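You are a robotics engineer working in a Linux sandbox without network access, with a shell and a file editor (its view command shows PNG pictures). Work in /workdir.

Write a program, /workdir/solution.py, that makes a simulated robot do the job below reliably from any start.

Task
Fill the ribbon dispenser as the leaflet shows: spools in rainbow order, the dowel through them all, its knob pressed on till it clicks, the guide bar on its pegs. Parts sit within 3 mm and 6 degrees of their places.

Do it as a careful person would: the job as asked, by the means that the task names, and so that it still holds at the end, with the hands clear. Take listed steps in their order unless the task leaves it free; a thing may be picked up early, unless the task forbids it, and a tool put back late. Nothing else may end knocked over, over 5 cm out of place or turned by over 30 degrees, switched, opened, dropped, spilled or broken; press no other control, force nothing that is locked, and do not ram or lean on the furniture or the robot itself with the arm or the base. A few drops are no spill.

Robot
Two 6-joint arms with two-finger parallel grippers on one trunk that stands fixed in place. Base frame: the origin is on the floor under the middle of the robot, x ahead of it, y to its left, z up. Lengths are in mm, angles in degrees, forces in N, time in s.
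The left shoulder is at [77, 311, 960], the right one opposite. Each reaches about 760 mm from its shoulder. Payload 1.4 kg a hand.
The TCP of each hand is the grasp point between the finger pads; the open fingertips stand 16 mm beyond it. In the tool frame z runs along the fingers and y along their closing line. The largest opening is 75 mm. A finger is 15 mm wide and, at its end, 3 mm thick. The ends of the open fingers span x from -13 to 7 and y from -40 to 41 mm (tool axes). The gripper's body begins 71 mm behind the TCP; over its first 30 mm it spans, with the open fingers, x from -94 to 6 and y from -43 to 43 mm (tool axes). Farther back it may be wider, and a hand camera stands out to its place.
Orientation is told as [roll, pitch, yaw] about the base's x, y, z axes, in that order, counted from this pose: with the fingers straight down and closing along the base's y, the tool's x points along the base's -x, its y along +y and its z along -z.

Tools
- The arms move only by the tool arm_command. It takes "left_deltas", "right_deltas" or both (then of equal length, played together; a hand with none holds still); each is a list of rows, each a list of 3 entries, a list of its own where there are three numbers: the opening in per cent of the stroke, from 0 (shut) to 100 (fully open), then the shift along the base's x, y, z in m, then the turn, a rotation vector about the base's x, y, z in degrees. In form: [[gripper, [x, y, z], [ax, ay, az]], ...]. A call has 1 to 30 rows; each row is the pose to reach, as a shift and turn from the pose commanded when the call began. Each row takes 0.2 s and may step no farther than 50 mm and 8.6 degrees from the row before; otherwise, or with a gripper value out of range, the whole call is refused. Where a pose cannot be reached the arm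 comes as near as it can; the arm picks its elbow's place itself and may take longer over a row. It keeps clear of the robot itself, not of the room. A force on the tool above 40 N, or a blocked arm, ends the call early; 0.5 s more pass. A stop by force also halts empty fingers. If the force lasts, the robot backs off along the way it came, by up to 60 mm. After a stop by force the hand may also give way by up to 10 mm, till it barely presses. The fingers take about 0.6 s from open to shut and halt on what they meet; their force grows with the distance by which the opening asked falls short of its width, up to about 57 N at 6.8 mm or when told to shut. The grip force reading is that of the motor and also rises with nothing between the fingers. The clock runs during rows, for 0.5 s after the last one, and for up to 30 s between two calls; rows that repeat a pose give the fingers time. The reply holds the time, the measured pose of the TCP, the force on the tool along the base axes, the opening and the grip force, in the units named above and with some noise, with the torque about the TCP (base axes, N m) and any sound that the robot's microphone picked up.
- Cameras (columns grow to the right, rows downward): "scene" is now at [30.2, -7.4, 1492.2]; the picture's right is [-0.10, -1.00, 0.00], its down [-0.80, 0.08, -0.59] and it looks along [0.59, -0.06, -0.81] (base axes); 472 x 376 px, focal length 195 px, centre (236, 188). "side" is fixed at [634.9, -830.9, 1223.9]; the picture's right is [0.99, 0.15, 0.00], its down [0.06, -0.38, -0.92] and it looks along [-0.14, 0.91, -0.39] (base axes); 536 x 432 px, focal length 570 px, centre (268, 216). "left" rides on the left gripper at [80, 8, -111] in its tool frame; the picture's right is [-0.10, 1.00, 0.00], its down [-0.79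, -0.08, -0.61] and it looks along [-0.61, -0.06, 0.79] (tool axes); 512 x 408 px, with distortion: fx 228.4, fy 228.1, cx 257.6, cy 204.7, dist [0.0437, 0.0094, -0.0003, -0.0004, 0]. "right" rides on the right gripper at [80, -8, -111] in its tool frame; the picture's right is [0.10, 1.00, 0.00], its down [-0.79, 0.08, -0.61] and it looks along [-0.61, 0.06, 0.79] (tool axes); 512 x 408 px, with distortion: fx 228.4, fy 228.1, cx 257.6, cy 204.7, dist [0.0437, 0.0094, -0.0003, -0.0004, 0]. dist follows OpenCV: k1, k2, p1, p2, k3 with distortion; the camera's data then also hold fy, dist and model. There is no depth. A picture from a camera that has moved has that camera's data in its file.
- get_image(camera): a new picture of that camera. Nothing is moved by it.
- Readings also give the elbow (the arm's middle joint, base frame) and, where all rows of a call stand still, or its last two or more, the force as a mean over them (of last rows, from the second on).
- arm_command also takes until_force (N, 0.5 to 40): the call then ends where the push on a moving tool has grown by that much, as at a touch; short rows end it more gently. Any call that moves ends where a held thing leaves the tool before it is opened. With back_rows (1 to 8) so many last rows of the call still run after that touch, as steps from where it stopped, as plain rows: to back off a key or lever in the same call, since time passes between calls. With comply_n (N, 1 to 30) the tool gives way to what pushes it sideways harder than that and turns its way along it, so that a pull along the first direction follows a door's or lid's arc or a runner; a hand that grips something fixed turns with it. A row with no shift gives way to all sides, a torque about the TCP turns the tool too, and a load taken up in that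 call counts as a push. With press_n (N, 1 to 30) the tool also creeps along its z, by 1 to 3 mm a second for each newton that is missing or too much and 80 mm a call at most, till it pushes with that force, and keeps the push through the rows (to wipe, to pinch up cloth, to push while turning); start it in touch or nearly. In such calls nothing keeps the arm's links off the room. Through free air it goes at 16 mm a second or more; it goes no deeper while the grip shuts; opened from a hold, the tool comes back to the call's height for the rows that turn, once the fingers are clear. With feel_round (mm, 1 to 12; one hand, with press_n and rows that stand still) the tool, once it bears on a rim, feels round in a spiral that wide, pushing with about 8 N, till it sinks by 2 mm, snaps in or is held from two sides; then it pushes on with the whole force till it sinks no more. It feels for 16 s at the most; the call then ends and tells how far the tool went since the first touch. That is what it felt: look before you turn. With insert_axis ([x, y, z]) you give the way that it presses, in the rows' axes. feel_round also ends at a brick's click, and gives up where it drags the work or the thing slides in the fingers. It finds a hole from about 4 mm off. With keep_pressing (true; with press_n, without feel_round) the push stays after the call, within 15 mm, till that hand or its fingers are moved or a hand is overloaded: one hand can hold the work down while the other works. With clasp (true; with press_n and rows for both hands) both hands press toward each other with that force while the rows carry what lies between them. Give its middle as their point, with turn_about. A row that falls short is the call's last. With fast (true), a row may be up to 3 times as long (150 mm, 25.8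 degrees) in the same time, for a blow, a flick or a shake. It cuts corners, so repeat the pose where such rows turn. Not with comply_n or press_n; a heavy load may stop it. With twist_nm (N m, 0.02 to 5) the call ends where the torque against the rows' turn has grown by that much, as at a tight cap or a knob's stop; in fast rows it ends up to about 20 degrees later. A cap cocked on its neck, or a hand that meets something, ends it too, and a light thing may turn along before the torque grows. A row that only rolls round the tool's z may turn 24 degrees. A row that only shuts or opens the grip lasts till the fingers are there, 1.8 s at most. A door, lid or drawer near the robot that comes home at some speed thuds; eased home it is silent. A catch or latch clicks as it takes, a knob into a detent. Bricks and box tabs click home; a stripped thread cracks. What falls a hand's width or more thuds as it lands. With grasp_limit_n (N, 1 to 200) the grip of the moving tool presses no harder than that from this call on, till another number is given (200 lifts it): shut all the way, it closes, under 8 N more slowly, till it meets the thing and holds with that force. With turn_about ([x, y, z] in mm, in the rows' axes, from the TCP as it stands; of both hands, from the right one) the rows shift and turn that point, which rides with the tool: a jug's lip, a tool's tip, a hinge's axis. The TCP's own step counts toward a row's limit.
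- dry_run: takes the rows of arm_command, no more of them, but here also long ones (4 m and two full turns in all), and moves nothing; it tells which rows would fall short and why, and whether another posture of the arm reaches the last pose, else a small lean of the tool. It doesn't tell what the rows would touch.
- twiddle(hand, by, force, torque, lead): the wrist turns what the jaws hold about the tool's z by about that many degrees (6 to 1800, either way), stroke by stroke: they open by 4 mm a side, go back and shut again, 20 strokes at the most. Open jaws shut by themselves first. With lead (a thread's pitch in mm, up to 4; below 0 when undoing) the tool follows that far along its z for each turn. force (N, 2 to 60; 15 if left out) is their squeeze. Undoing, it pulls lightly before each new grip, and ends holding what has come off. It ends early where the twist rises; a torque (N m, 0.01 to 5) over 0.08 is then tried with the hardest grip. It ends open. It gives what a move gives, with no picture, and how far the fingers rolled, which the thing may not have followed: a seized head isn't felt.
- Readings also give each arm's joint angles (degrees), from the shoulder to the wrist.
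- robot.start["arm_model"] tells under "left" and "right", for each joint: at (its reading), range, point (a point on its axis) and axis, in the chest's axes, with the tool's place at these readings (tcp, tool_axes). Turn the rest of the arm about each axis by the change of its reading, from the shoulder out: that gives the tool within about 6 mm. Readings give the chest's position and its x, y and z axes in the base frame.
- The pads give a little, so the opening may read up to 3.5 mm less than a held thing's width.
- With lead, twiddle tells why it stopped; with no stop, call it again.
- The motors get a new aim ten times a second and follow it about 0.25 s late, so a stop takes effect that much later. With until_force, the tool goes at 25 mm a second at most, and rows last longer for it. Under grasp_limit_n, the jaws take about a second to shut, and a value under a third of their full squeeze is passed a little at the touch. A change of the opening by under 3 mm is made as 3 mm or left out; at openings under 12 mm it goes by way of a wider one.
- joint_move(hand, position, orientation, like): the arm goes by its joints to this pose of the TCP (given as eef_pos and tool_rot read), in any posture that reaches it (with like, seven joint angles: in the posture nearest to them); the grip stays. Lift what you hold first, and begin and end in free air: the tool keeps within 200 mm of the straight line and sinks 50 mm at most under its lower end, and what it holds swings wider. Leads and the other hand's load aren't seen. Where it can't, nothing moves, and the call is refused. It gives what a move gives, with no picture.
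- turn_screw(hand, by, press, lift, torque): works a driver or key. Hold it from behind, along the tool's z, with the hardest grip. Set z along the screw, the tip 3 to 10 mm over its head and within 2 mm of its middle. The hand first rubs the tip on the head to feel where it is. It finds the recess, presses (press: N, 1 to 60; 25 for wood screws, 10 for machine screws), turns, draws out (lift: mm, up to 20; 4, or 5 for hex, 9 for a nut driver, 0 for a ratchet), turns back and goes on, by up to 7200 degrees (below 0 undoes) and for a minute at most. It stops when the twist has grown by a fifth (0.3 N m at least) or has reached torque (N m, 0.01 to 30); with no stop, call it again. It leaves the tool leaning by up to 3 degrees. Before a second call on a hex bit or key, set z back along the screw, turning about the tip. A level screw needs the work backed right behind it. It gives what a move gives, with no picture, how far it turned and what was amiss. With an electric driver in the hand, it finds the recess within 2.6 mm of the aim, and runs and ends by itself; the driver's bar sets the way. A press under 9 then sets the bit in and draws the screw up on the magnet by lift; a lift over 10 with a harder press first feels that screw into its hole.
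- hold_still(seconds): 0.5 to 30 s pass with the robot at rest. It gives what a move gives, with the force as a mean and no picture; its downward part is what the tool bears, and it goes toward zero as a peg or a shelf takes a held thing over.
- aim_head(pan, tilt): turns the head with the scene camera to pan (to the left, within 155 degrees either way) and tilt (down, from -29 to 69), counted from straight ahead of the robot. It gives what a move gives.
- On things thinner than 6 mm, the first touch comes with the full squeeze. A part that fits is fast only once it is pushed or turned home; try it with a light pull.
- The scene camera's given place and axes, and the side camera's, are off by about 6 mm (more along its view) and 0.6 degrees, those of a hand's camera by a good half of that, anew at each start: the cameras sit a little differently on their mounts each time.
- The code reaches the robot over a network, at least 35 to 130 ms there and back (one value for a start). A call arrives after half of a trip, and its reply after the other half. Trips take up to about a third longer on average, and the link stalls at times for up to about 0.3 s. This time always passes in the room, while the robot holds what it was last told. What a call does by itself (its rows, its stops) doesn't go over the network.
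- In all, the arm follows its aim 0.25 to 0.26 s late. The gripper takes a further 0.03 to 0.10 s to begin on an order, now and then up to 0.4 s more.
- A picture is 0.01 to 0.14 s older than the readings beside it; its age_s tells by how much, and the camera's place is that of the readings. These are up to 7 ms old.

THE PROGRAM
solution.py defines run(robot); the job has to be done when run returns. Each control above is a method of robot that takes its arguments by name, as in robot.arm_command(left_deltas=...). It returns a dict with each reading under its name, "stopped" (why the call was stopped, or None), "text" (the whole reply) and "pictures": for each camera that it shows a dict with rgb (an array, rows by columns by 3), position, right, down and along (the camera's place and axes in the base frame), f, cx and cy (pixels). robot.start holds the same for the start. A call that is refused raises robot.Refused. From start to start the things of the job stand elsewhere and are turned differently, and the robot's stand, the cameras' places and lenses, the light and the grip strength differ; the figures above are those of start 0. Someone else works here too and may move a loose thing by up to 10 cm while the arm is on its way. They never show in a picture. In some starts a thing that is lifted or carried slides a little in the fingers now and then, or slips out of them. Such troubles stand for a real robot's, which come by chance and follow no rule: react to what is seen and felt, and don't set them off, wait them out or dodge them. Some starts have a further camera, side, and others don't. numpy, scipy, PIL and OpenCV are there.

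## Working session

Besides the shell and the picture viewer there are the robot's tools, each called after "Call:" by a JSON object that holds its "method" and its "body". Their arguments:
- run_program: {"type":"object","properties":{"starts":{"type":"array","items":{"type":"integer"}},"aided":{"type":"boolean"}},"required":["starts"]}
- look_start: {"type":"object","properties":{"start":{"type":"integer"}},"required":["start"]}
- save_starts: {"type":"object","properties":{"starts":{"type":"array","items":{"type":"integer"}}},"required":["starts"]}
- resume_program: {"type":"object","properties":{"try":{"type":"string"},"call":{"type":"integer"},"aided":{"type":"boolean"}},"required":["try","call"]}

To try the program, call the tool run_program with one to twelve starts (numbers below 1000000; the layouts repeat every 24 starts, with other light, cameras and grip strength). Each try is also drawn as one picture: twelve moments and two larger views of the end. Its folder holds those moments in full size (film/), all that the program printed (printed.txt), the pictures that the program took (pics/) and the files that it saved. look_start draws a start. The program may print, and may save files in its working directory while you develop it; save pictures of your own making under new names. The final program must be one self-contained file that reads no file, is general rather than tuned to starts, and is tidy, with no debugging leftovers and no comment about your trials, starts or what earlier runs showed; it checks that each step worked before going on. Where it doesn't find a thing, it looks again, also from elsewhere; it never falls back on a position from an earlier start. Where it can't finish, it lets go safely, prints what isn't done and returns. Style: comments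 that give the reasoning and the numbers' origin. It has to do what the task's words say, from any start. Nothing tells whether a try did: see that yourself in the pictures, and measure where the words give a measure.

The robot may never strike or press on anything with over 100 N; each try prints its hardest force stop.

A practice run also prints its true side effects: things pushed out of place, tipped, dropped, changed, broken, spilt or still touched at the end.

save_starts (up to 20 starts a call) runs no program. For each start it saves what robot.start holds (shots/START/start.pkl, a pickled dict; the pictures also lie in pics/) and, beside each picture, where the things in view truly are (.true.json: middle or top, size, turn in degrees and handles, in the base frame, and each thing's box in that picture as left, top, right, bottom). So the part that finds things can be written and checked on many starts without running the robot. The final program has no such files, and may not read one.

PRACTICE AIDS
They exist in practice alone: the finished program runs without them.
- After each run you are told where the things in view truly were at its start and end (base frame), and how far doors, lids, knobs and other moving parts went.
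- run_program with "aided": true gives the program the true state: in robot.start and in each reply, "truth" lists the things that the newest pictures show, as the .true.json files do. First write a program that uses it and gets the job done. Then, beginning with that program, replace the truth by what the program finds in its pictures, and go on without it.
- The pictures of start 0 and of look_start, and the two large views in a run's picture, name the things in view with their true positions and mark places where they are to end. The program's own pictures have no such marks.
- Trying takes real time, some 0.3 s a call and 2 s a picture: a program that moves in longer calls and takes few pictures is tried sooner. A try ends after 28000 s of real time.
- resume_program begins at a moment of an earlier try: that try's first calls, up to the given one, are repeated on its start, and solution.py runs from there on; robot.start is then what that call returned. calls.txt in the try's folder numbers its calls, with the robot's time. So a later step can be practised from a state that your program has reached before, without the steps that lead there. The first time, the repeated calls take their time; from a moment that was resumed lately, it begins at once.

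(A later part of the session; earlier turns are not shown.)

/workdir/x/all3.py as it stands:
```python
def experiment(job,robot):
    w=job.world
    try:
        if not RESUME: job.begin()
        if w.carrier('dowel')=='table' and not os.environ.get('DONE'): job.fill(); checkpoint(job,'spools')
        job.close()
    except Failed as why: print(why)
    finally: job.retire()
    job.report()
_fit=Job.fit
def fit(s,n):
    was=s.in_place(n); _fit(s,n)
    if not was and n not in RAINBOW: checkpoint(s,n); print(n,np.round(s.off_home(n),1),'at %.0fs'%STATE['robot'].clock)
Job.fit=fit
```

```bash
cd /workdir && export OMP_NUM_THREADS=1 && python3 - <<'E'
import random
random.seed(3)
L=[(i+1)*100+j for i in range(24) for j in range(24) if i!=j and j not in (5,11,19)]
random.shuffle(L)
open('/tmp/A.txt','w').write(','.join(map(str,L[:20]))); open('/tmp/B.txt','w').write(','.join(map(str,L[20:40])))
E
(T=400 nohup python3 fake.py $(cat /tmp/A.txt) x/all3.py > /tmp/fA.log 2>&1 &) ; (T=400 nohup python3 fake.py $(cat /tmp/B.txt) x/all3.py > /tmp/fB.log 2>&1 &) ; cat s/c_picture.py s/e_rig.py s/f_room.py
```

```text
# ------------------------------------------------------------------------------------- pictures

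GRIPPER_TINT = np.array([1.06, 1, 0.935])  # the colours are balanced so that the gripper's black has this tint


def chroma(rgb):
    total = rgb.sum(-1) + 12
    red, green, blue = np.moveaxis(rgb, -1, 0)
    return np.stack([(red - blue) / total, (2 * green - red - blue) / total], -1)


def unlike(seen, expected, room=0):
    """Below 1 where a chroma may be the expected one. Shade and gloss pale a colour, but hardly turn its hue."""
    colour, off = expected - CHROMA[PAINT['black']], seen - expected
    paler = (off * unit(colour)).sum(-1) ** 2
    hue = (off ** 2).sum(-1) - paler
    return paler / (0.042 + 0.33 * norm(colour) + room) ** 2 + hue / (0.042 + 0.09 * norm(colour) + room) ** 2


def sample(image, uv):
    """The image between its pixels. The points are folded into rows, as remap takes no long ones."""
    flat = np.asarray(uv, np.float32).reshape(-1, 2)
    rows = np.vstack([flat, np.zeros((256 - len(flat) % 256, 2), np.float32)]).reshape(-1, 256, 2)
    values = cv2.remap(image, rows, None, cv2.INTER_LINEAR, borderMode=cv2.BORDER_REPLICATE)
    return values.reshape(-1, *image.shape[2:])[:len(flat)].reshape(*uv.shape[:-1], *image.shape[2:])


def steepest(profiles):
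    """Where in each row of colours, sampled every half pixel, the change is, counted from its middle."""
    way = unit(profiles[:, -3:].mean(1) - profiles[:, :3].mean(1))
    weight = np.maximum((np.diff(profiles, axis=1) * way[:, None]).sum(-1), 0) ** 2 * [0.3, 0.7, 1, 1, 1, 1, 0.7, 0.3]
    return (weight * (np.arange(8) - 3.5) / 2).sum(1) / (weight.sum(1) + 1e-9)


class Picture:
    """A hand camera's picture. Points and rays are in the camera's frame."""

    def __init__(self, hand, data):
        self.hand, self.rgb = hand, data['rgb'].astype(np.float32)
        self.size = np.array(self.rgb.shape[1::-1])
        # The given centre counts from the first pixel's corner, OpenCV from its middle.
        self.matrix = np.array([[data['f'], 0, data['cx'] - 0.5], [0, data.get('fy', data['f']), data['cy'] - 0.5], [0, 0, 1]])
        self.dist = np.array(data.get('dist', np.zeros(5)), float)
        self.chroma = self.light = self.blind = None

    def project(self, points):
        x, y = np.moveaxis(np.clip(points[..., :2] / np.maximum(points[..., 2:], 1), -3, 3), -1, 0)
        k1, k2, p1, p2, k3 = self.dist
        r2 = x * x + y * y
        grow = 1 + r2 * (k1 + r2 * (k2 + r2 * k3))
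        bent = np.stack([x * grow + 2 * p1 * x * y + p2 * (r2 + 2 * x * x), y * grow + p1 * (r2 + 2 * y * y) + 2 * p2 * x * y], -1)
        return bent * np.diag(self.matrix)[:2] + self.matrix[:2, 2]

    def rays(self, uv):
        xy = cv2.undistortPoints(np.array(uv, float).reshape(-1, 1, 2), self.matrix, self.dist).reshape(-1, 2)
        return unit(np.c_[xy, np.ones(len(xy))])

    def grid(self, pitch, low=(0, 0), high=(np.inf, np.inf)):
        spans = [np.arange(a, b, pitch) for a, b in zip(np.maximum(low, 0), np.minimum(high, self.size))]
        return np.stack(np.meshgrid(*spans), -1)

    def balance(self, gains, black, inner, outer):
        """Sets the colours, and the brightness in units of the gripper's. Blind are the picture's frame, the
        gripper's model (inner), and whatever is black near it (outer), each with its blurred edge."""
        self.rgb *= gains
        soft = cv2.GaussianBlur(self.rgb, (0, 0), 0.7)
        self.chroma, self.light = chroma(soft), soft.mean(-1) / np.float32(black)
        black = outer & (self.light < 1.6) & (norm(self.chroma - CHROMA[PAINT['black']]) < 0.05)
        blind = inner | cv2.morphologyEx(black.astype(np.uint8), cv2.MORPH_OPEN, np.ones((5, 5)))
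        blind[:2] = blind[-2:] = blind[:, :2] = blind[:, -2:] = 1
        self.blind = cv2.dilate(blind, np.ones((5, 5))).astype(np.float32)

    def sees(self, points):
        return (sample(self.blind, self.project(points)) == 0) & (points[..., 2] > 40)

    def across(self, points, directions):
        """The pixels of edge points, and the unit vectors across the edges there."""
        uv = self.project(points)
        along = unit(self.project(points + 0.1 * directions) - uv)
        return uv, np.c_[along[:, 1], -along[:, 0]]

    def profiles(self, uv, normal, reach):
        steps = np.arange(-reach - 2, reach + 2.01, 0.5)
        line, along = uv[:, None] + steps[:, None] * normal[:, None], normal[:, None, ::-1] * [1, -1]
        return steps[4:-4], np.mean([sample(self.rgb, line + aside * along) for aside in (-0.8, 0, 0.8)], 0)

    def best_edges(self, offsets, profiles, score, reach):
        """The best score in each row, with a liking for the near ones; and whether it is an edge at all."""
        best = (np.minimum(score, 1 + 0.1 * score) * np.exp(-0.5 * (offsets / (reach + 0.5)) ** 2)).argmax(1)
        rows = np.arange(len(best))
        found = (score[rows, best] > 0.25) & (best > 0) & (best < len(offsets) - 1)
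        return offsets[best] + steepest(profiles[rows[:, None], best[:, None] + np.arange(9)]), found

    def paint_edges(self, uv, normal, before, after, reach):
        """How far along each normal the one paint gives way to the other.

        The search goes by chroma, so that shadows' edges don't count; only holes are told by darkness."""
        offsets, rgb = self.profiles(uv, normal, reach)
        seen = np.concatenate([chroma(rgb), 0.12 * np.log(rgb.mean(-1, keepdims=True) + 10)], -1)
        change = np.c_[CHROMA[after] - CHROMA[before], 0.07 * (1.0 * (before == PAINT['hole']) - (after == PAINT['hole']))]
        size = norm(change)[:, None]
        score = ((seen[:, 6:-2] - seen[:, 2:-6]) * change[:, None]).sum(-1) / size ** 2
        for paint, near, far in ((before, seen[:, 1:-7], seen[:, :-8]), (after, seen[:, 7:-1], seen[:, 8:])):
            score *= np.exp(-0.35 * unlike((near + far)[..., :2] / 2, CHROMA[paint, None], 0.15 * size))
        return self.best_edges(offsets, rgb, score, reach)

    def finger_edges(self, uv, normal, reach):
        """How far along each normal the black of a finger ends."""
        offsets, rgb = self.profiles(uv, normal, reach)
        light = np.log(rgb.mean(-1) + 8)
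        even = np.abs(light[:, 1:-7] - light[:, :1]) < 0.3
        return self.best_edges(offsets, rgb, 1.5 * (light[:, 6:-2] - light[:, 2:-6]) * even, reach)

    def misfit(self, uv, expected, room):
        """0 where a pixel has the expected chroma, up to 1 where it has not, and a half where it can't tell."""
        seen, hidden = np.split(sample(np.dstack([self.chroma, self.blind]), uv), [2], -1)
        return np.where(hidden[..., 0] > 0, 0.5, np.minimum(unlike(seen, expected, room), 1))

    def blobs(self, paint):
        """The middle pixel and the area of each patch of a paint."""
        mask = (unlike(self.chroma, CHROMA[PAINT[paint]]) < (0.7 if paint == 'white' else 1.2)) & (self.blind == 0)
        mask &= self.light > (1.7 if paint == 'white' else 0.5)
        mask = cv2.morphologyEx(mask.astype(np.uint8), cv2.MORPH_OPEN, np.ones((2, 2)))
        mask = cv2.morphologyEx(mask, cv2.MORPH_CLOSE, np.ones((7, 7)))
        _, _, stats, middles = cv2.connectedComponentsWithStats(mask)
        return middles[1:], stats[1:, cv2.CC_STAT_AREA]


# ------------------------------------------------------------------------------------------ rig

# Each kind of part's weight (N), from how far it pulls the arm down, and its centre of mass.
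WEIGHTS = {'spool': (0.25, (0, 0, 0)), 'dowel': (0.15, (-60, 0, 0)), 'knob': (0.07, (0, 0, 0)), 'bar': (0.3, (0, 0, 0))}


class Rig:
    """The robot's calls. Paths are given as joint readings; every reply goes into the world."""

    def __init__(self, robot):
        self.robot, self.reply = robot, robot.start
        self.aim = {hand: self.reading(hand) for hand in SIDE}  # the commanded pose, which no reply tells
        self.adrift = dict.fromkeys(SIDE, 0)  # after a stop the aim is a guess, till so many free moves have told it
        self.grip = {hand: STROKE for hand in SIDE}
        self.heard = ''
        self.world = World(self.aim)
        self.pictures = {hand: Picture(hand, robot.start['pictures'][hand]) for hand in SIDE}

    def reading(self, hand):
        rotation = Rotation.from_euler('xyz', self.reply[hand + '_tool_rot'], degrees=True).as_matrix()
        return pose(rotation, self.reply[hand + '_eef_pos']) @ FINGERS_DOWN

    def force(self, hand):
        return np.array(self.reply.get(hand + '_mean force', self.reply[hand + '_wrist_force']))

    def effort(self, hand, q, point, force):
        """How far the joints' commands have to lie beyond q for a force at a point of the tool's frame."""
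        true = q + self.world.joint_errors(hand, q, 0, self.world.x)
        return torques(hand, links(hand, true), apply(tool_at(hand, true), point), force[..., None, :]) / STIFFNESS

    def bearing(self, hand, q):
        """The commands that hold the joints at q against the weight of the load."""
        name = self.world.load(hand)
        if not name:
            return q
        weight, centre = WEIGHTS[kind(name)]
        return q + self.effort(hand, q, apply(self.world.between(hand, name), centre), weight * Z)

    def ways(self, hand, path):
        """Which way each joint goes at each row; a turn back by less than a quarter degree counts in part."""
        steps = np.diff(path, axis=0, prepend=[self.world.q[hand]]) / 0.12
        return np.array(list(itertools.accumulate(steps, lambda way, step: np.clip(way + step, -1, 1), initial=self.world.way[hand]))[1:])

    def send(self, aims, ways):
        """One call. For each hand that takes part: a stack of poses, and the way its joints go last."""
        count, rows = max(map(len, aims.values())), {}
        for hand, poses in aims.items():
            poses = poses[np.minimum(np.arange(count), len(poses) - 1)]
            shifts, spins = (poses - self.aim[hand])[:, :3, 3] / 1000, turn_of(poses @ inv(self.aim[hand]))
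            rows[hand + '_deltas'] = [[100 * self.grip[hand] / STROKE, a.tolist(), b.tolist()] for a, b in zip(shifts, spins)]
        try:
            self.reply = self.robot.arm_command(**rows)
        except self.robot.Refused as refusal:
            raise Failed(f'a move was refused: {refusal}') from None
        for hand in SIDE:
            self.world.arm_moved(hand, joints_at(hand, self.reading(hand)), ways.get(hand, self.world.way[hand]))
            self.world.opening[hand] = self.reply[hand + '_opening']
        self.heard += self.reply.get('heard', '')
        self.aim.update({hand: poses[-1] for hand, poses in aims.items()})
        # A row that falls short ends the call like a stop, but is told under a key of its own.
        return self.reply['stopped'] or next((why for key, why in self.reply.items() if 'out of reach' in key), None)

    def command(self, aims, ways):
        """Returns why the call was stopped, if it was. The arms then get a second to come to rest."""
        stopped = self.send(aims, ways)
        if stopped:
            self.send({hand: self.aim[hand][None].repeat(5, 0) for hand in aims}, {})
            for hand in aims:
                self.guess_aim(hand)
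                self.adrift[hand] = 3
        return stopped

    def guess_aim(self, hand):
        """Right to a millimetre after a move through free air, and to some ten after a stop."""
        self.aim[hand] = tool_at(hand, self.bearing(hand, self.world.q[hand]) + LAG * self.world.way[hand])

    def follow(self, hand, path):
        """Leads a hand along a path. Returns why it was stopped, if it was."""
        while len(path):
            # A call has 30 rows at most, and beyond a quarter turn their rotation vectors spread apart.
            within = np.cumprod(norm(turn_of(inv(self.aim[hand]) @ tool_at(hand, path[:29]))) < 90).sum()
            part, path = np.split(path, [max(within, 1)])
            ways = self.ways(hand, part)
            commands = tool_at(hand, np.clip(self.bearing(hand, part) + LAG * ways, LOW + 0.3, HIGH - 0.3))
            before = self.world.q[hand]
            stopped = self.command({hand: commands[[*range(len(part)), -1]]}, {hand: ways[-1]})
            if stopped:
                return stopped
            if self.adrift[hand] and norm(self.world.q[hand] - before) > 5:
                self.guess_aim(hand)
                self.adrift[hand] -= 1
        return None

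    def shake(self, hand, q):
        """A shiver that dies away leaves each joint in the middle of its friction's dead band."""
        swings = np.outer([1, -0.9, 0.8, -0.7, 0.6, -0.5, 0.45, -0.4, 0.35, -0.3, 0.2, -0.1, 0, 0], [0.6, 0.8, -1.2, 1, 0.8, 0.8])
        return self.command({hand: tool_at(hand, self.bearing(hand, q) + swings[2:])}, {hand: np.zeros(6)})

    def press(self, pushes):
        """For each hand: a short path, a point of the tool's frame, and the force that it is to push with at each
        row. The soft joints need the command some 5 mm further on for each newton, and turned by a degree."""
        aims, ways = {}, {}
        for hand, (path, point, forces) in pushes.items():
            way = self.ways(hand, path)
            aims[hand], ways[hand] = tool_at(hand, self.bearing(hand, path) + LAG * way + self.effort(hand, path, point, forces)), way[-1]
        self.command(aims, ways)

    def relax(self, hand):
        """Takes the command back to where the arm is, so that it presses no more."""
        start = joints_at(hand, self.aim[hand])
        path = paced(hand, np.linspace(start, self.bearing(hand, self.world.q[hand]), 20), 25, 4)
        self.command({hand: tool_at(hand, path)}, {hand: np.zeros(6)})
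        self.adrift[hand] = 3

    def set_grip(self, hand, opening):
        self.grip[hand] = min(opening, STROKE)
        self.command({hand: self.aim[hand][None]}, {})
        return self.world.opening[hand]

    def picture(self, hand):
        self.pictures[hand] = Picture(hand, self.robot.get_image(camera=hand)['pictures'][hand])
        return self.pictures[hand]


# ----------------------------------------------------------------------------------------- room

ARM_RADIUS = 45.0
# The robot keeps clear of itself by a coarser model. It refuses rows that bring the arms' middle lines within
# 130 mm, such a line within some 75 of a finger and 114 of a camera, or the grippers within some 35.
ARM_BERTH = 65.0
MARGINS = {'platform': 5, 'left': 35, 'right': 35}
# An idle hand waits in front of its own shoulder, well above the table.
PARKED = {hand: joints_at(hand, moved(FINGERS_DOWN, [230, 335 * side, 1020])) for hand, side in SIDE.items()}


def arm_balls(hand, q):
    """Balls along the upper arm and along the forearm, which starts 60 mm beside the elbow."""
    moves, levels = links(hand, q), [(1, 20, (80, 145, 210, 264)), (2, -40, (285, 360, 435, 509)), (3, -40, [583])]
    return np.stack([apply(moves[..., link, :, :], FOOT[hand] + [x, 0, z]) for link, x, heights in levels for z in heights], -2)


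def paced(hand, path, mm=38.0, degrees=7.0):
    """Rows along a finely sampled path, evenly fast but for a soft start and end. Near the stretch the shoulder and
    elbow turn far for a short way, and from 4 degrees a row they set the arm swinging by a centimetre and more."""
    poses = tool_at(hand, path)
    steps = np.max([norm(np.diff(poses[:, :3, 3], axis=0)) / mm, norm(turn_of(inv(poses[:-1]) @ poses[1:])) / degrees,
                    np.abs(np.diff(path[:, 1:3], axis=0)).max(1) / max(mm / 6, 2.4)], 0)
    along = np.r_[0, np.cumsum(steps + 1e-9)]
    count = int(np.ceil(along[-1] + 2)) if along[-1] > 1 else 1
    pace = np.minimum(np.minimum(np.arange(count) + 1, count - np.arange(count)), 3)
    return np.transpose([np.interp(along[-1] * np.cumsum(pace) / pace.sum(), along, joint) for joint in path.T])


class Room:
    """What the hands may not touch, and ways around it."""

    def __init__(self, world):
        self.world = world
        # The room's walls, the leaflet and other people's things have no model. The arms keep to the convex
        # space around what is surely free: where the hands began, the robot's platform, the space in front
        # of it well above the table, and the space around the parts.
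        began = [apply(world.tool(hand), gripper_balls(STROKE)[:, :3]) for hand in SIDE]
        front = [(x, y, z) for x, z in ((-90, TABLE_Z), (480, TABLE_Z + 190)) for y in (-380, 380)]
        self.free, self.walls, self.admitted = np.vstack([*began, front]), None, {}
        self.ground = np.zeros((0, 2))  # where parts have stood; the table between them is known to be there
        self.widen(PLATFORM.corners, 0, 0)

    def widen(self, points, low=50, high=80):
        """The space widens upward, as the leaflet leans back; but a wall may stand 90 mm from a part."""
        ring = turns(Z, range(0, 360, 45))[:, :3, 0]
        more = [(points[:, None] + low * ring - 20 * Z).reshape(-1, 3), (points[:, None] + high * ring + 70 * Z).reshape(-1, 3)]
        corners = np.vstack([self.free, *more])
        hull = ConvexHull(np.vstack([corners, corners * [1, 1, 0] + 2000 * Z]))
        self.free, self.walls = hull.points[hull.vertices], np.unique(hull.equations.round(4), axis=0)

    def supposing(self, name, state):
        """This room with an arm at other readings, or with a part at another pose on the table."""
        room = copy.copy(self)
        room.world, room.admitted = self.world.fork(), dict(self.admitted)
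        if name in SIDE:
            room.world.q[name] = state
        else:
            room.world.put(name, 'table', state, spread(1, 1))
            room.admit(name)
        return room

    def admit(self, name):
        """There is room around a part, and for the dowel and the knob to come at the cradle's ends."""
        T, corners = self.world.pose(name), SHAPES[name].corners
        if norm(T[:3, 3] - self.admitted.get(name, 0)) > 15:
            self.admitted[name] = T[:3, 3]
            box = list(itertools.product(*zip(corners.min(0), corners.max(0))))
            self.widen(apply(T, box + [(340, 11, 37), (200, 50, 37), (-230, 50, 37)] * (name == 'cradle')))
            self.ground = np.vstack([self.ground, apply(T, box)[:, :2]])

    def inland(self, points):
        """How far points lie within the known part of the table."""
        borders = ConvexHull(self.ground).equations
        return -(points[..., :2] @ borders[:, :2].T + borders[:, 2]).max(-1)

    def spacing(self, name, T, ignore=()):
        """How far a part would be from the other things on the table, at each of a stack of poses."""
        points, own = apply(T, SHAPES[name].skin[::2]), (name, *SIDE, *ignore)
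        return np.min([shape.distance(apply(inv(place), points), 80).min(-1) for key, (shape, place) in self.world.scene().items()
                       if key not in own and self.world.carrier(key) not in own], 0)

    def balls(self, hand, T, opening, load):
        """Centres and radii that cover a gripper and its load, given as (name, pose in the tool's frame)."""
        balls = gripper_balls(opening)
        if load:
            corners = apply(load[1], SHAPES[load[0]].skin)
            balls = np.vstack([balls, np.c_[corners, np.zeros(len(corners))]])
        return apply(T, balls[:, :3]), balls[:, 3]

    def held(self, hand):
        name = self.world.load(hand)
        return name and (name, self.world.between(hand, name))

    def clearance(self, hand, T, opening, load=None, ignore=(), enough=30.0):
        """The least distance from anything, for each of a stack of tool poses; told up to `enough`."""
        world, other = self.world, OTHER[hand]
        centres, radii = self.balls(hand, T, opening, load)
        outer = np.flatnonzero(radii + (np.arange(len(radii)) % 11 == 0))  # the big balls and a sample of the points
        arm = arm_balls(hand, joints_at(hand, T))
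        gaps = [centres[..., 2] - radii - TABLE_Z]
        for middles, radius in ((centres[:, outer], radii[outer]), (arm[:, 3::2], ARM_RADIUS)):
            gaps.append(20 - radius - (middles @ self.walls[:, :3].T + self.walls[:, 3]).max(-1))
        low, high = (centres - radii[:, None]).min(1) - enough, (centres + radii[:, None]).max(1) + enough
        for name, (shape, place) in world.scene().items():
            corners = apply(place, shape.corners)
            margin = MARGINS.get(name, 0)
            near = ((low < corners.max(0) + margin) & (high > corners.min(0) - margin)).all(1)
            if near.any() and name not in (hand, *ignore) and world.carrier(name) not in (hand, *ignore):
                gaps.append(np.full((len(T), 1), enough))
                gap = shape.distance(apply(inv(place), centres[near]), enough + radii + margin) - radii
                gaps[-1][near, 0] = gap.min(1) - margin
        # Where an arm reaches across, its elbow comes down to the edge of the platform.
        gaps.append(PLATFORM.distance(arm, enough + ARM_BERTH) - ARM_BERTH)
        if other not in ignore:
            theirs, sizes = self.balls(other, world.tool(other), world.opening[other], None)
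            gaps += [norm(arm - centre) - 1.5 * size - 75 for i, (centre, size) in enumerate(zip(theirs, sizes)) if size or i % 11 == 0]
            for centre in arm_balls(other, world.q[other]):
                gaps += [norm(centres[:, outer] - centre) - 1.5 * radii[outer] - 75, norm(arm - centre) - 2 * ARM_BERTH]
        return np.minimum(np.min([gap.min(-1) for gap in gaps], 0), enough)

    def clearance_at(self, hand, q, ignore=()):
        return self.clearance(hand, self.world.tool(hand, q=q), self.world.opening[hand], self.held(hand), ignore)

    def route(self, hand, goal):
        """A path to the readings `goal`: straight in the joints, or by way of higher places, or of such that
        a random search finds."""
        world, start = self.world, self.world.q[hand]
        ends = self.clearance_at(hand, np.array([start, goal]))

        def raised(q, by):
            T = world.tool(hand, q=q)
            return np.clip(world.readings_for(hand, moved(T, by * Z + unit(FOOT[hand] - T[:3, 3]) * [by / 3, by / 3, 0])), LOW, HIGH)

        def rated(first, last, via=None):
            stops = np.array([start, first, (first + last) / 2 if via is None else via, last, goal])
            path = np.vstack([np.linspace(a, b, int(np.abs(b - a).max() / 2) + 2) for a, b in zip(stops, stops[1:])])
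            # A path needs 20 mm of room, but near its ends no more than they have.
            places = tool_at(hand, path)[:, :3, 3]
            need = np.minimum(20, np.min([ends[i] - 2 + 0.3 * norm(places - places[i]) for i in (0, -1)], 0))
            lack = np.maximum(need - self.clearance_at(hand, path), 0)
            return lack.max() + 0.05 * lack.sum(), lack.max(), stops, path

        best = rated(start, goal)
        lifts = [(30, 30), (70, 0), (0, 70), (70, 70), (140, 140), (30, 30), (100, 100)]
        for i in range(150):
            if best[1] <= i / 25:
                break
            if i < len(lifts):
                trial = rated(raised(start, lifts[i][0]), raised(goal, lifts[i][1]), PARKED[hand] if i > 4 else None)
            else:
                change = world.random.normal(0, world.random.choice([4, 10, 25]), (3, 6)) * (world.random.random((3, 1)) < 0.6)
                trial = rated(*np.clip(best[2][[1, 3, 2]] + change, LOW, HIGH))
            best = min(best, trial, key=lambda rating: rating[0])
        if best[1] > 12:
            raise Failed(f'the {hand} hand has no free way')
        return paced(hand, best[3])

    def views(self, hand, target, near, far):
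        """Postures in which the target stands in the part of the picture that the fingers leave clear."""
        world, count = self.world, 12000
        aside = world.random.uniform([-0.5, -0.35, 1], [-0.1, 0.35, 1], (count, 3))
        sight = LENS[hand][:3, 3] + unit(aside) * world.random.uniform(near, far, (count, 1))
        T = pose(Rotation.random(count, world.random).as_matrix(), target) @ shift(-sight)
        T = T[(T[:, 2, 2] < 0.1) & (leeway(joints_at(hand, T)) > 3)]
        q = world.readings_for(hand, T)
        return q[leeway(q) > 3][:500]
```

```bash
cd /workdir && cat s/g_grasps.py
```

```text
# --------------------------------------------------------------------------------------- grasps

def product(*stacks):
    """All products of one pose from each stack."""
    return functools.reduce(lambda a, b: (a[:, None] @ b).reshape(-1, 4, 4), (np.reshape(stack, (-1, 4, 4)) for stack in stacks))


class Grasps:
    """Ways to hold a part that is so wide between the pads: tool poses in its frame, each with a cost."""

    def __init__(self, width, poses, costs):
        self.width, self.poses, self.costs = width, poses, costs


def pinches(width, places, leans, pads, cost=0.0):
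    """Closing along y on these places, leaning toward x, with these spots (x, z) of the pads.
    A grip near the fingertips costs, as it leaves less room for a slip."""
    poses = product(shift(places), turns(Y, leans), FLIPS, FINGERS_DOWN, shift([(-x, 0, -z) for x, z in pads]))
    return Grasps(width, poses, cost + np.resize([0.06 * max(z - 7, 0) for _, z in pads], len(poses)))


PRESS = 20.0  # N; the knob clicks at 15 to 17
FLIPS, SPINS = turns(Z, [0, 180]), turns(X, np.arange(0, 360, 7.5))
# The turns that leave a part's look and fit unchanged, in its own frame.
SYMMETRY = {'spool': product(SPINS, FLIPS), 'dowel': SPINS, 'knob': SPINS, 'bar': FLIPS}
# A spool is taken across its diameter and near the fingertips, where they are narrower than it is.
# The dowel is taken by its head or its shaft. The knob is best taken from behind; the first of its
# grasps are those that the table leaves room for while it stands upright.
GRASPS = {'spool': [pinches(54, [(0, 0, 0)], range(0, 61, 10), [(-2, 7), (-5, 7), (-2, 10), (-5, 10)])],
          'dowel': [pinches(22, [(2, 0, 0), (5, 0, 0)], range(-60, 61, 10), [(-3, 7), (-3, 10)]),
                    *(pinches(10, [(x, 0, 0)], range(-45, 46, 15), [(-3, 8), (-3, 11)], 0.2) for x in (-24, -62, -85, -110))],
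          'knob': [pinches(22, [(-3, 0, 0)], [-90, -80, -70, -60, -52.5, -50, -47.5, -45], [(-3, 8)]),
                   pinches(22, [(-3, 0, 0)], [-42.5, -40, -35, -30], [(-3, 8)], 0.05),
                   pinches(22, [(0, 0, 0)], range(-15, 76, 15), [(-3, 8)], 0.5)],
          'bar': [pinches(16, [(x, 0, 3) for x in (0, 20, 40)], range(-50, 51, 5), [(-3, 9)])]}
HEAD = GRASPS['dowel'][0]
LIFT = [(shift(12 * Z), [])]  # out of its bed
EASES = (0, 2, 5)  # where nothing else is left, the hand may brush a holder, which is light and slides aside
DETOUR = 3.0  # the cost of a grasp after which the part has to be put down and taken anew
BERTH = Shape().box('white', (-150, 150), (-55, 55), (0, 70))  # the cradle with fingers at both ends of the dowel


class Planner:
    """Rates ways to take and to set down a part. A rating of 1 is at ease, and 0 only just possible."""

    def __init__(self, room):
        self.room, self.world = room, room.world

    def rate(self, hand, T, stages, ignore, ease=0, push=0 * Z):
        """T holds the candidates. A stage is a motion in the base frame, a way back along the fingers,
        the opening, and what may be touched. At T the hand may have to push with some force.
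        `ease` gives up so many mm of room, and as many of the 2 degrees that the joints keep in hand."""
        shape, T = T.shape[:-2], T.reshape(-1, 4, 4)
        q = joints_at(hand, T)
        effort = torques(hand, links(hand, q), T[:, :3, 3], push) / STIFFNESS
        left = np.flatnonzero((T[:, 2, 2] < 0.3) & (leeway(q) > -8))
        rating, reserve = np.zeros(len(T)), max(2 - ease, 0)
        if len(left):
            rating[left] = np.minimum(1, (leeway(self.world.readings_for(hand, T[left]) + effort[left]) - reserve) / 10)
            left = left[rating[left] > 0]
        for motion, back, opening, touched in stages:
            if not len(left):
                break
            poses = motion @ T[left] @ shift(-back * Z)
            rating[left] = np.minimum(rating[left], (leeway(self.world.readings_for(hand, poses)) - reserve) / 10)
            poses, left = poses[rating[left] > 0], left[rating[left] > 0]
            if len(left):
                gap = self.room.clearance(hand, poses, min(opening, STROKE), None, (*touched, *ignore), 6.0)
                rating[left] = np.minimum(rating[left], (gap - 0.8 + ease) / 5)
                left = left[rating[left] > 0]
        # Of about equally easy poses, the one nearest to upright is best, or the one that a push bends least.
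        cost = 0.03 * norm(effort) if push.any() else 0.3 * (1 + T[:, 2, 2])
        return np.where(rating > 0, np.sqrt(np.abs(rating)) - cost, -np.inf).reshape(shape)

    def takings(self, hand, name, grasps, ignore, then=LIFT, push=0 * Z, ease=0):
        """For each grasp its best rating, and the tool's pose in the part's frame for that.
        `then` holds the motions that follow, each with what else may be touched."""
        turned, width = SYMMETRY[kind(name)] @ grasps.poses[:, None], grasps.width
        stages = [(np.eye(4), back, width + 6, []) for back in (0, 20, 50)]
        stages += [(motion, 0, width, [name, *touched]) for motion, touched in [(np.eye(4), []), *then]]
        ratings = self.rate(hand, self.world.pose(name) @ turned, stages, ignore, ease, push)
        return ratings.max(1), turned[np.arange(len(turned)), ratings.argmax(1)]

    @staticmethod
    def leaving(name, width, coming):
        """The stages of bringing a part by way of some offsets, and of letting it go."""
        return ([(np.eye(4), back, width + 5, [name]) for back in (0, 20, 45)] +
                [(shift(by), 0, width, [name]) for by in (0 * Z, *coming)])

    def settings(self, hand, name, grasps, ignore, ease=0, turning=0):
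        """For each grasp its best rating, and for that the part's pose in the cradle's frame when it is let go.
        `turning` is the cost of each degree by which the hand would have to turn."""
        cradle, seats, costs = self.world.pose('cradle'), HOMES[name] @ SYMMETRY[kind(name)], 0
        if name in RAINBOW:  # where the lower finger would meet the cradle, a spool may be let go a little early
            seats, costs = product(shift(np.outer([1, 5, 9], Z)), seats), np.repeat([0, 0.15, 0.3], len(seats))
        T = cradle @ seats @ grasps.poses[:, None]
        coming = [(-40, 0, 25), (-26, 0, 0)] if name == 'knob' else [(0, 0, 20), (0, 0, 60)]
        if name == 'dowel':
            short = self.shortfall(grasps)
            T, costs = moved(T, (short[:, None] * cradle[:3, 0])[:, None]), (0.3 * (short > 0) + short / 250)[:, None]
            coming = [(225 - short.min(), 0, up) for up in (40, 0)]
        stages = self.leaving(name, grasps.width, coming @ cradle[:3, :3].T)
        ratings = self.rate(hand, T, stages, ignore, ease, PRESS * cradle[:3, 0] * (name == 'knob')) - costs
        if turning:
            ratings -= turning * norm(turn_of(inv(self.world.tool(hand)) @ T))
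        return ratings.max(1), seats[ratings.argmax(1)]

    @staticmethod
    def shortfall(grasps):
        """How far from home the dowel is when the fingers that hold it come within 4 mm of the end plate."""
        balls = gripper_balls(grasps.width)
        points = apply(grasps.poses, balls[:, :3])
        ahead = np.where(norm(points[..., 1:]) - balls[:, 3] < 34, balls[:, 3] - points[..., 0], -np.inf)
        return np.maximum(0, ahead.max(1) - 10 + 4)

    def present_grasp(self, hand):
        """The pads give, so the opening reads 1.2 mm less than the width of what they hold."""
        return Grasps(round(self.world.opening[hand] + 1.2), self.world.between(self.world.load(hand), hand)[None], 0)

    def best_grasp(self, name, putters, ease=0):
        """The rating, hand, width and tool pose for taking a part that one of the putters is to put in."""
        options = []
        for hand, grasps in itertools.product(SIDE, GRASPS[kind(name)]):
            takings, poses = self.takings(hand, name, grasps, [OTHER[hand]], ease=ease)
            ratings = takings - DETOUR
            if hand in putters and takings.max() > -np.inf:
                ratings = np.maximum(ratings, np.minimum(takings, self.settings(hand, name, grasps, [OTHER[hand]])[0]))
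            ratings = ratings - grasps.costs
            options.append((ratings.max(), hand, grasps.width, poses[ratings.argmax()]))
        return max(options, key=lambda option: option[0])

    def spots(self, name, berths):
        """Places where a part can lie for a while, with their costs: the empty beds, and the table between
        the parts. They keep off the cradle, also at the poses `berths` that it is going to take."""
        room, random, corners = self.room, self.world.random, SHAPES[name].corners
        beds = np.reshape([T for bed, T in self.world.beds.items() if kind(bed) == kind(name)], (-1, 4, 4))
        places = [beds[room.spacing(name, beds, [bed + ' bed' for bed in BEDS]) > 8]]
        costs = [np.zeros(len(places[0]))]
        for lie, (rotation, *_) in list(enumerate(LIES[kind(name)]))[name in BEDS:]:
            rest = turn(rotation, (TABLE_Z - apply(turn(rotation), corners)[:, 2].min()) * Z)
            where = np.c_[random.uniform(room.ground.min(0), room.ground.max(0), (4000, 2)), np.zeros(4000)]
            T = turn(random.uniform(0, 360, (4000, 1)) * Z, where) @ rest
            T = T[room.inland(apply(T, corners)).min(1) > -15][:900 if name in ('bar', 'dowel') else 300]
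            gap = np.min([room.spacing(name, T), *(8 + BERTH.distance(apply(inv(berth) @ T, SHAPES[name].skin[::4])).min(1) for berth in berths)], 0)
            places.append(T[gap > 8])
            costs.append(0.1 + 0.2 * lie + np.maximum(30 - gap[gap > 8], 0) ** 2 / 900)
        return np.vstack(places), np.concatenate(costs)

    def resting_place(self, hand, putters, berths):
        """Where a hand can put its load down so that it can best be taken again."""
        name, grasp = self.world.load(hand), self.present_grasp(hand)
        places, costs = self.spots(name, [self.world.pose('cradle'), *berths])
        places = places[:, None] @ SYMMETRY[kind(name)]
        ratings = self.rate(hand, places @ grasp.poses[0], self.leaving(name, grasp.width, [40 * Z]), [OTHER[hand]], 1)
        places, ratings = places[np.arange(len(places)), ratings.argmax(1)], np.minimum(ratings.max(1), 0.8)
        best, value, order = None, -np.inf, np.argsort(costs - ratings + self.world.random.uniform(0, 0.15, len(costs)))
        for i in [*order[:6], *self.world.random.permutation(order[ratings[order] > -np.inf])[:14]]:
            if ratings[i] - costs[i] > value + 0.5:
                again = Planner(self.room.supposing(name, places[i])).best_grasp(name, putters)[0]
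                best, value = max((best, value), (places[i], min(ratings[i], max(again, -2 * DETOUR)) - costs[i]), key=lambda pair: pair[1])
        if best is None:
            raise Failed(f'no place to put the {name} down')
        return best

    def pressing(self):
        """The hand that is to press the knob on, and the cradle's pose at which the other can hold against it.

        Where an arm can't reach, or would bend too far, the cradle is swung about a point on the dowel's line.
        That pulls the dowel's head only sideways, so the dowel stays in."""
        cradle = self.world.pose('cradle')
        swings = [(0, cradle)]
        for pivot, degrees in itertools.product((-400, -200, -100, 0, 200, 400), range(-55, 56, 10)):
            T = cradle @ turn(degrees * Z, [pivot, BORE[1], 0]) @ shift([-pivot, -BORE[1], 0])
            way = arc(cradle, T, 8)
            if self.room.inland(T[:3, 3]) > 5 and self.room.spacing('cradle', way, ['bar']).min() > 10:
                swings.append((0.06 + 0.0006 * (norm((T - cradle)[:3, 3]) + abs(degrees)) + 0.08 * self.bar_in_way(way), T))
        best = -np.inf, None, None
        for cost, T in sorted(swings, key=lambda swing: swing[0]):
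            if best[0] >= 0.23 - cost:  # a rating of 0.23 is ample: the joints then give by 130 mm at most
                break
            planner, ignore = Planner(self.room.supposing('cradle', T)), ['bar'] if cost else []
            for hand in SIDE:
                rating = planner.takings(OTHER[hand], 'dowel', HEAD, [hand, *ignore], [], -PRESS * T[:3, 0])[0].max()
                if rating - cost > best[0]:
                    rating = min(rating, 0.23, planner.settings(hand, 'knob', GRASPS['knob'][0], [OTHER[hand], *ignore])[0].max())
                    best = max(best, (rating - cost, hand, T), key=lambda option: option[0])
        if not best[1]:
            raise Failed('the hands can not reach both ends of the dowel')
        return best[1:]

    def bar_in_way(self, way):
        """Whether the cradle would come within 12 mm of the loose bar on a way."""
        world = self.world
        return world.knows('bar') and SHAPES['cradle'].distance(apply(inv(way) @ world.pose('bar'), SHAPES['bar'].skin)).min() < 12
```

```bash
cd /workdir && cat s/d_world.py | head -250
```

```text
# ---------------------------------------------------------------------------------------- world

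# The ways in which a part can lie: a turn from its own frame, its middle's height over the table,
# how unsure that height and its tilt are, and the headings worth trying.
LIES = {'cradle': [((0, 0, 0), 0, 0.05, 0.02, range(0, 360, 30))],
        'spool': [((0, 0, 0), 34, 0.7, 0.7, range(0, 180, 30)), ((0, 0, 0), 29, 4, 3, range(0, 180, 30)), ((0, 90, 0), 11.1, 2, 3, [0])],
        'bar': [((0, 0, 0), 10, 0.2, 0.2, range(0, 180, 20)), ((90, 0, 0), 8, 0.5, 0.5, range(0, 360, 20))],
        'dowel': [((0, 0, 0), 19, 1.5, 0.5, range(0, 360, 15)), ((0, -2, 0), 11, 1.5, 1, range(0, 360, 15))],
        'knob': [((0, 90, 0), 10, 0.3, 0.2, [0]), ((0, -90, 0), 10, 0.3, 0.2, [0]), ((0, 0, 0), 11, 0.5, 0.2, range(0, 360, 45))]}
KNOB_LIES = turn(np.array([90 * Y, -90 * Y, *np.outer(range(0, 360, 20), Z)]))  # finely; the first is as it is delivered
# The paint that gives a part away, and the least and most of it (mm2) that one view shows.
MARKS = {'cradle': ('white', 1200, 22000), 'bar': ('pink', 600, 7000), 'dowel': ('teal', 120, 900), 'knob': ('teal', 120, 900),
         **{colour: (colour, 250, 3500) for colour in RAINBOW}}
# An arm's errors, with the spread expected of each. The task gives 2 to 6 degrees for the whole arm
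# and some 3 mm for a camera, more along its view. Sag is in degrees per N m; the slack of a joint
# follows its last direction ('slack') or its load ('hang'); 'drift' is what is left at one posture.
ARM_ERRORS = {'offset': [2.5] * 6, 'foot': [5, 5, 5, 0.7, 0.7, 0.01], 'sag': [0.01, 0.08, 0.3, 0.6, 1, 1],
              'slack': [0.15, 0.05, 0.08, 0.08, 0.1, 0.1], 'hang': [0.01, 0.01, 0.05, 0.15, 0.15, 0.15],
              'mount': [2, 2, 5, 0.5, 0.5, 0.5], 'drift': [0.08] * 6}


def kind(name):
    return 'spool' if name in RAINBOW else name


def spread(mm, degrees):
    return np.diag(np.r_[np.broadcast_to(mm, 3), np.broadcast_to(degrees, 3)] ** 2.0)


def along(T, covariance):
    """A pose's covariance, from the base's axes to its own."""
    axes = np.kron(np.eye(2), T[:3, :3])
    return axes.T @ covariance @ axes


def fewest(name):
    """The least number of edge points that counts as a sight of a part; a knob between the fingers shows few."""
    return 10 if name == 'knob' else 14


class Sighting:
    """A part's pose in a camera's frame, the information that the picture holds on it (in the part's
    own axes), the share of its edges that were found, and how many were looked for."""

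    def __init__(self, place, information, pull, share, count):
        self.place, self.information, self.pull, self.share, self.count = place, information, pull, share, count


class World:
    """A Kalman filter over both arms' errors and the poses of all parts."""

    def __init__(self, tools):
        blocks = [(hand, error) for hand in SIDE for error in ARM_ERRORS] + list(SHAPES)
        self.at = {block: slice(6 * i, 6 * i + 6) for i, block in enumerate(blocks)}
        self.x = np.zeros(6 * len(blocks))
        self.P = np.diag(np.r_[np.ravel(list(ARM_ERRORS.values()) * 2), np.zeros(6 * len(SHAPES))] ** 2)
        self.q = {hand: joints_at(hand, tools[hand]) for hand in SIDE}
        self.way = {hand: np.zeros(6) for hand in SIDE}  # which way each joint last went, -1 to 1
        self.opening = {hand: STROKE for hand in SIDE}
        self.casts = {hand: [] for hand in SIDE}
        self.parts = {}  # name: (what it rides on: 'table', 'cradle' or a hand, its pose there before corrections)
        self.beds = {}  # name: the pose of its holder or rest, once the part has left it
        self.bedded = set()
        self.misses = dict.fromkeys(SHAPES, 0)  # pictures in a row that should have shown the part and did not
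        self.glimpses = {}  # name: where something like the part showed, too small or too hidden to be sure of
        self.random = np.random.default_rng(0)

    # Where things are.

    def joint_errors(self, hand, q, way, x):
        offset, sag, slack, hang, drift = (x[..., self.at[hand, name]] for name in ('offset', 'sag', 'slack', 'hang', 'drift'))
        loads = joint_loads(hand, q)
        return offset + sag * loads + slack * way + hang * np.tanh(loads / 0.05) + drift

    def foot(self, hand, x):
        return shift(FOOT[hand]) @ twist(x[..., self.at[hand, 'foot']]) @ shift(-FOOT[hand])

    def tool(self, hand, x=None, q=None):
        """Where the tool truly is, now or at the readings q."""
        x, q = self.x if x is None else x, self.q[hand] if q is None else q
        return self.foot(hand, x) @ tool_at(hand, q + self.joint_errors(hand, q, self.way[hand], x))

    def readings_for(self, hand, T, way=0):
        """The joint readings at which the tool truly has the pose T."""
        q = true = joints_at(hand, inv(self.foot(hand, self.x)) @ T)
        for _ in range(2):
            q = true - self.joint_errors(hand, q, way, self.x)
        return q

    def lens(self, hand, x=None):
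        """The camera's pose in the tool's frame."""
        return LENS[hand] @ twist((self.x if x is None else x)[..., self.at[hand, 'mount']])

    def camera(self, hand, x=None):
        return self.tool(hand, x) @ self.lens(hand, x)

    def pose(self, name, x=None):
        if name == 'table':
            return np.eye(4)
        if name in SIDE:
            return self.tool(name, x)
        carrier, place = self.parts[name]
        return self.pose(carrier, x) @ place @ twist((self.x if x is None else x)[..., self.at[name]])

    def between(self, one, two):
        return inv(self.pose(one)) @ self.pose(two)

    def carrier(self, name):
        return self.parts[name][0] if name in self.parts else None

    def load(self, hand):
        return next((name for name in self.parts if self.carrier(name) == hand), None)

    def gripper(self, hand):
        return gripper_shape(round(self.opening[hand]))

    def scene(self):
        scene = {name: (SHAPES[name], self.pose(name)) for name in self.parts if self.knows(name)}
        scene.update({name + ' bed': (BEDS[name], T) for name, T in self.beds.items()})
        scene.update({name + ' bed': (BEDS[name], self.pose(name)) for name in self.bedded})
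        scene.update({hand: (self.gripper(hand), self.tool(hand)) for hand in SIDE}, platform=(PLATFORM, np.eye(4)))
        return scene

    # What happens to them.

    def put(self, name, carrier, T, covariance):
        """From now on the part rides on the carrier, and starts from the pose T (base frame)."""
        if name in self.bedded and carrier != 'table':
            self.beds[name] = self.pose(name)
        self.bedded.discard(name)
        at = self.at[name]
        self.x[at], self.P[at], self.P[:, at] = 0, 0, 0
        self.parts[name], self.misses[name] = (carrier, inv(self.pose(carrier)) @ T), 0
        self.add_doubt(name, covariance)

    def add_doubt(self, name, covariance):
        # A round part's turn about its own axis can't be seen and doesn't matter.
        free = np.array([1, 1, 1, name in ('cradle', 'bar'), 1, 1], float)
        self.P[self.at[name], self.at[name]] += covariance * np.outer(free, free)

    def nudge(self, name, mm, degrees):
        """The part may have moved by so much. On the table or between two pads it can only slide and spin,
        and a dowel that lies in both end plates can only slide."""
        if self.carrier(name) == 'table':
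            self.add_doubt(name, along(self.pose(name), spread([mm, mm, 0], [0, 0, degrees])))
        elif self.carrier(name) in SIDE:
            self.add_doubt(name, along(self.parts[name][1], spread([mm, mm / 20, mm], [degrees / 20, degrees, degrees / 20])))
        elif name == 'dowel' and (self.between('cradle', name) - HOMES[name])[0, 3] < 9:
            self.add_doubt(name, spread([mm, 0, 0], 0))
        else:
            self.add_doubt(name, spread(mm, degrees))

    def knows(self, name):
        return name in self.parts and self.misses[name] < 2

    def lose(self, name):
        """The part is not where it was thought to be. That place is kept as a hint for the search."""
        if name != 'cradle':
            self.put(name, 'table', self.pose(name), spread(30, 30))
        self.misses[name] = 2

    def arm_moved(self, hand, q, way):
        """What was learnt of the drift fades as the joints go on: half of it in some 10 degrees."""
        at, kept = self.at[hand, 'drift'], np.exp(-norm(q - self.q[hand]) / 30 - np.abs(way - self.way[hand]) / 8)
        self.x[at] *= kept
        self.P[at] *= kept[:, None]
        self.P[:, at] *= kept
        self.P[at, at] += np.diag((1 - kept ** 2) * np.square(ARM_ERRORS['drift']))
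        self.q[hand], self.way[hand] = q, way

    # Learning from a picture.

    def linearise(self, place):
        """A pose that is given as a function of the state, and how the state moves it along its own axes."""
        places = place(self.x + np.vstack([np.zeros_like(self.x), 1e-4 * np.eye(len(self.x))]))
        return places[0], twist_of(inv(places[0]) @ places[1:]).T / 1e-4

    def doubt(self, place):
        """The covariance of the position of such a pose."""
        J = self.linearise(place)[1][:3]
        return J @ self.P @ J.T

    def pin(self, place, within):
        """Learns that such a pose lies at the origin, to within so many mm along each axis."""
        now, J = self.linearise(place)
        J = now[:3, :3] @ J[:3]
        gain = self.P @ J.T @ np.linalg.inv(J @ self.P @ J.T + np.diag(np.square(within)))
        kept = np.eye(len(self.x)) - gain @ J
        self.x, self.P = self.x - gain @ now[:3, 3], kept @ self.P @ kept.T + gain * np.square(within) @ gain.T

    def in_camera(self, hand, name):
        return self.linearise(lambda x: inv(self.camera(hand, x)) @ self.pose(name, x))

    def learn(self, hand, name, sighting):
        """The iterated Kalman update. Returns the new state and covariance, and the surprise (chi square)."""
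        before, place = self.x, sighting.place
        # However many edges agree, the model and the lens are only good to this much.
        far, size = norm(place[:3, 3]), np.ptp(SHAPES[name].corners, axis=0).max() if name in SHAPES else 75
        floor, ray = spread(0.1 + 0.0005 * far, (5 + 0.03 * far) / size), np.r_[unit(inv(place)[:3, 3]), 0, 0, 0]
        capped = np.linalg.inv(np.eye(6) + sighting.information @ (floor + np.outer(ray, ray) * (0.2 * far / size) ** 2))
        information, pull = capped @ sighting.information, capped @ sighting.pull
        for _ in range(4):
            now, J = self.in_camera(hand, name)
            off = twist_of(inv(place) @ now) + J @ (before - self.x)
            gain = np.linalg.inv(np.eye(6) + information @ J @ self.P @ J.T)
            force = pull + information @ off
            change = self.P @ J.T @ gain @ force
            settled, self.x = np.abs(before - change - self.x).max() < 0.05, before - change
            if settled:
                break
        surprise = force @ np.linalg.solve(information + 1e-3 * np.eye(6), gain @ force)
        covariance = self.P - self.P @ J.T @ gain @ information @ J @ self.P
        after, self.x = self.x, before
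        return after, (covariance + covariance.T) / 2, surprise

    def fit(self, picture, place, prior, points, targets, normals, width, biases):
        """Moves a pose, within its prior (mean, covariance), till its edge points lie on their targets.
        Each column of `biases` is an error that the edges may share, in pixels."""
        mean, stiffness = prior[0], np.linalg.inv(prior[1] + 1e-6 * np.eye(6))
        for last in (False, False, False, True):
            offs = [((picture.project(apply(place, points + d)) - targets) * normals).sum(1) for d in (0, *0.01 * np.eye(3))]
            slope = (np.transpose(offs[1:]) - offs[0][:, None]) / 0.01
            rows = np.c_[slope, np.radians(np.cross(points, slope))]
            weight = 1 / (1 + (offs[0] / width) ** 2) / 0.4 ** 2  # an edge is found to 0.4 pixels
            shared = biases.T * weight
            weighted = rows.T * weight - (shared @ rows).T @ np.linalg.solve(shared @ biases + np.eye(len(shared)), shared)
            information, pull = weighted @ rows, weighted @ offs[0]
            if last:
                return place, information, pull, offs[0]
            place = place @ twist(-np.linalg.solve(information + stiffness, pull + stiffness @ twist_of(inv(mean) @ place)))

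    def scene_as_if(self, hand, name, place):
        """The camera's pose and the scene, with the state bent as little as puts the part at that place."""
        before = self.x
        self.x = self.learn(hand, name, Sighting(place, 1e4 * np.eye(6), np.zeros(6), 0, 0))[0]
        camera, scene = self.camera(hand), self.scene()
        self.x = before
        scene[name] = (SHAPES[name], camera @ place)
        return camera, scene

    def probes(self, picture, name, camera, scene):
        """The part's edge points that the picture should show between two different paints: the points,
        their directions, the two paints, and for a silhouette the side on which the part ends."""
        place = inv(camera) @ scene[name][1]
        points, directions = SHAPES[name].outline(inv(place)[:3, 3])
        uv, normal = picture.across(apply(place, points), directions @ place[:3, :3].T)
        # Edges on the table are left out: the shadow there makes a part look larger.
        keep = np.flatnonzero(picture.sees(apply(place, points)) & (apply(scene[name][1], points)[:, 2] > TABLE_Z + 2))
        keep = keep[np.unique(np.c_[uv[keep] // 2, np.abs(normal[keep, 0]) > 0.7], axis=0, return_index=True)[1]]
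        points, directions, uv, normal = points[keep], directions[keep], uv[keep], normal[keep]
```

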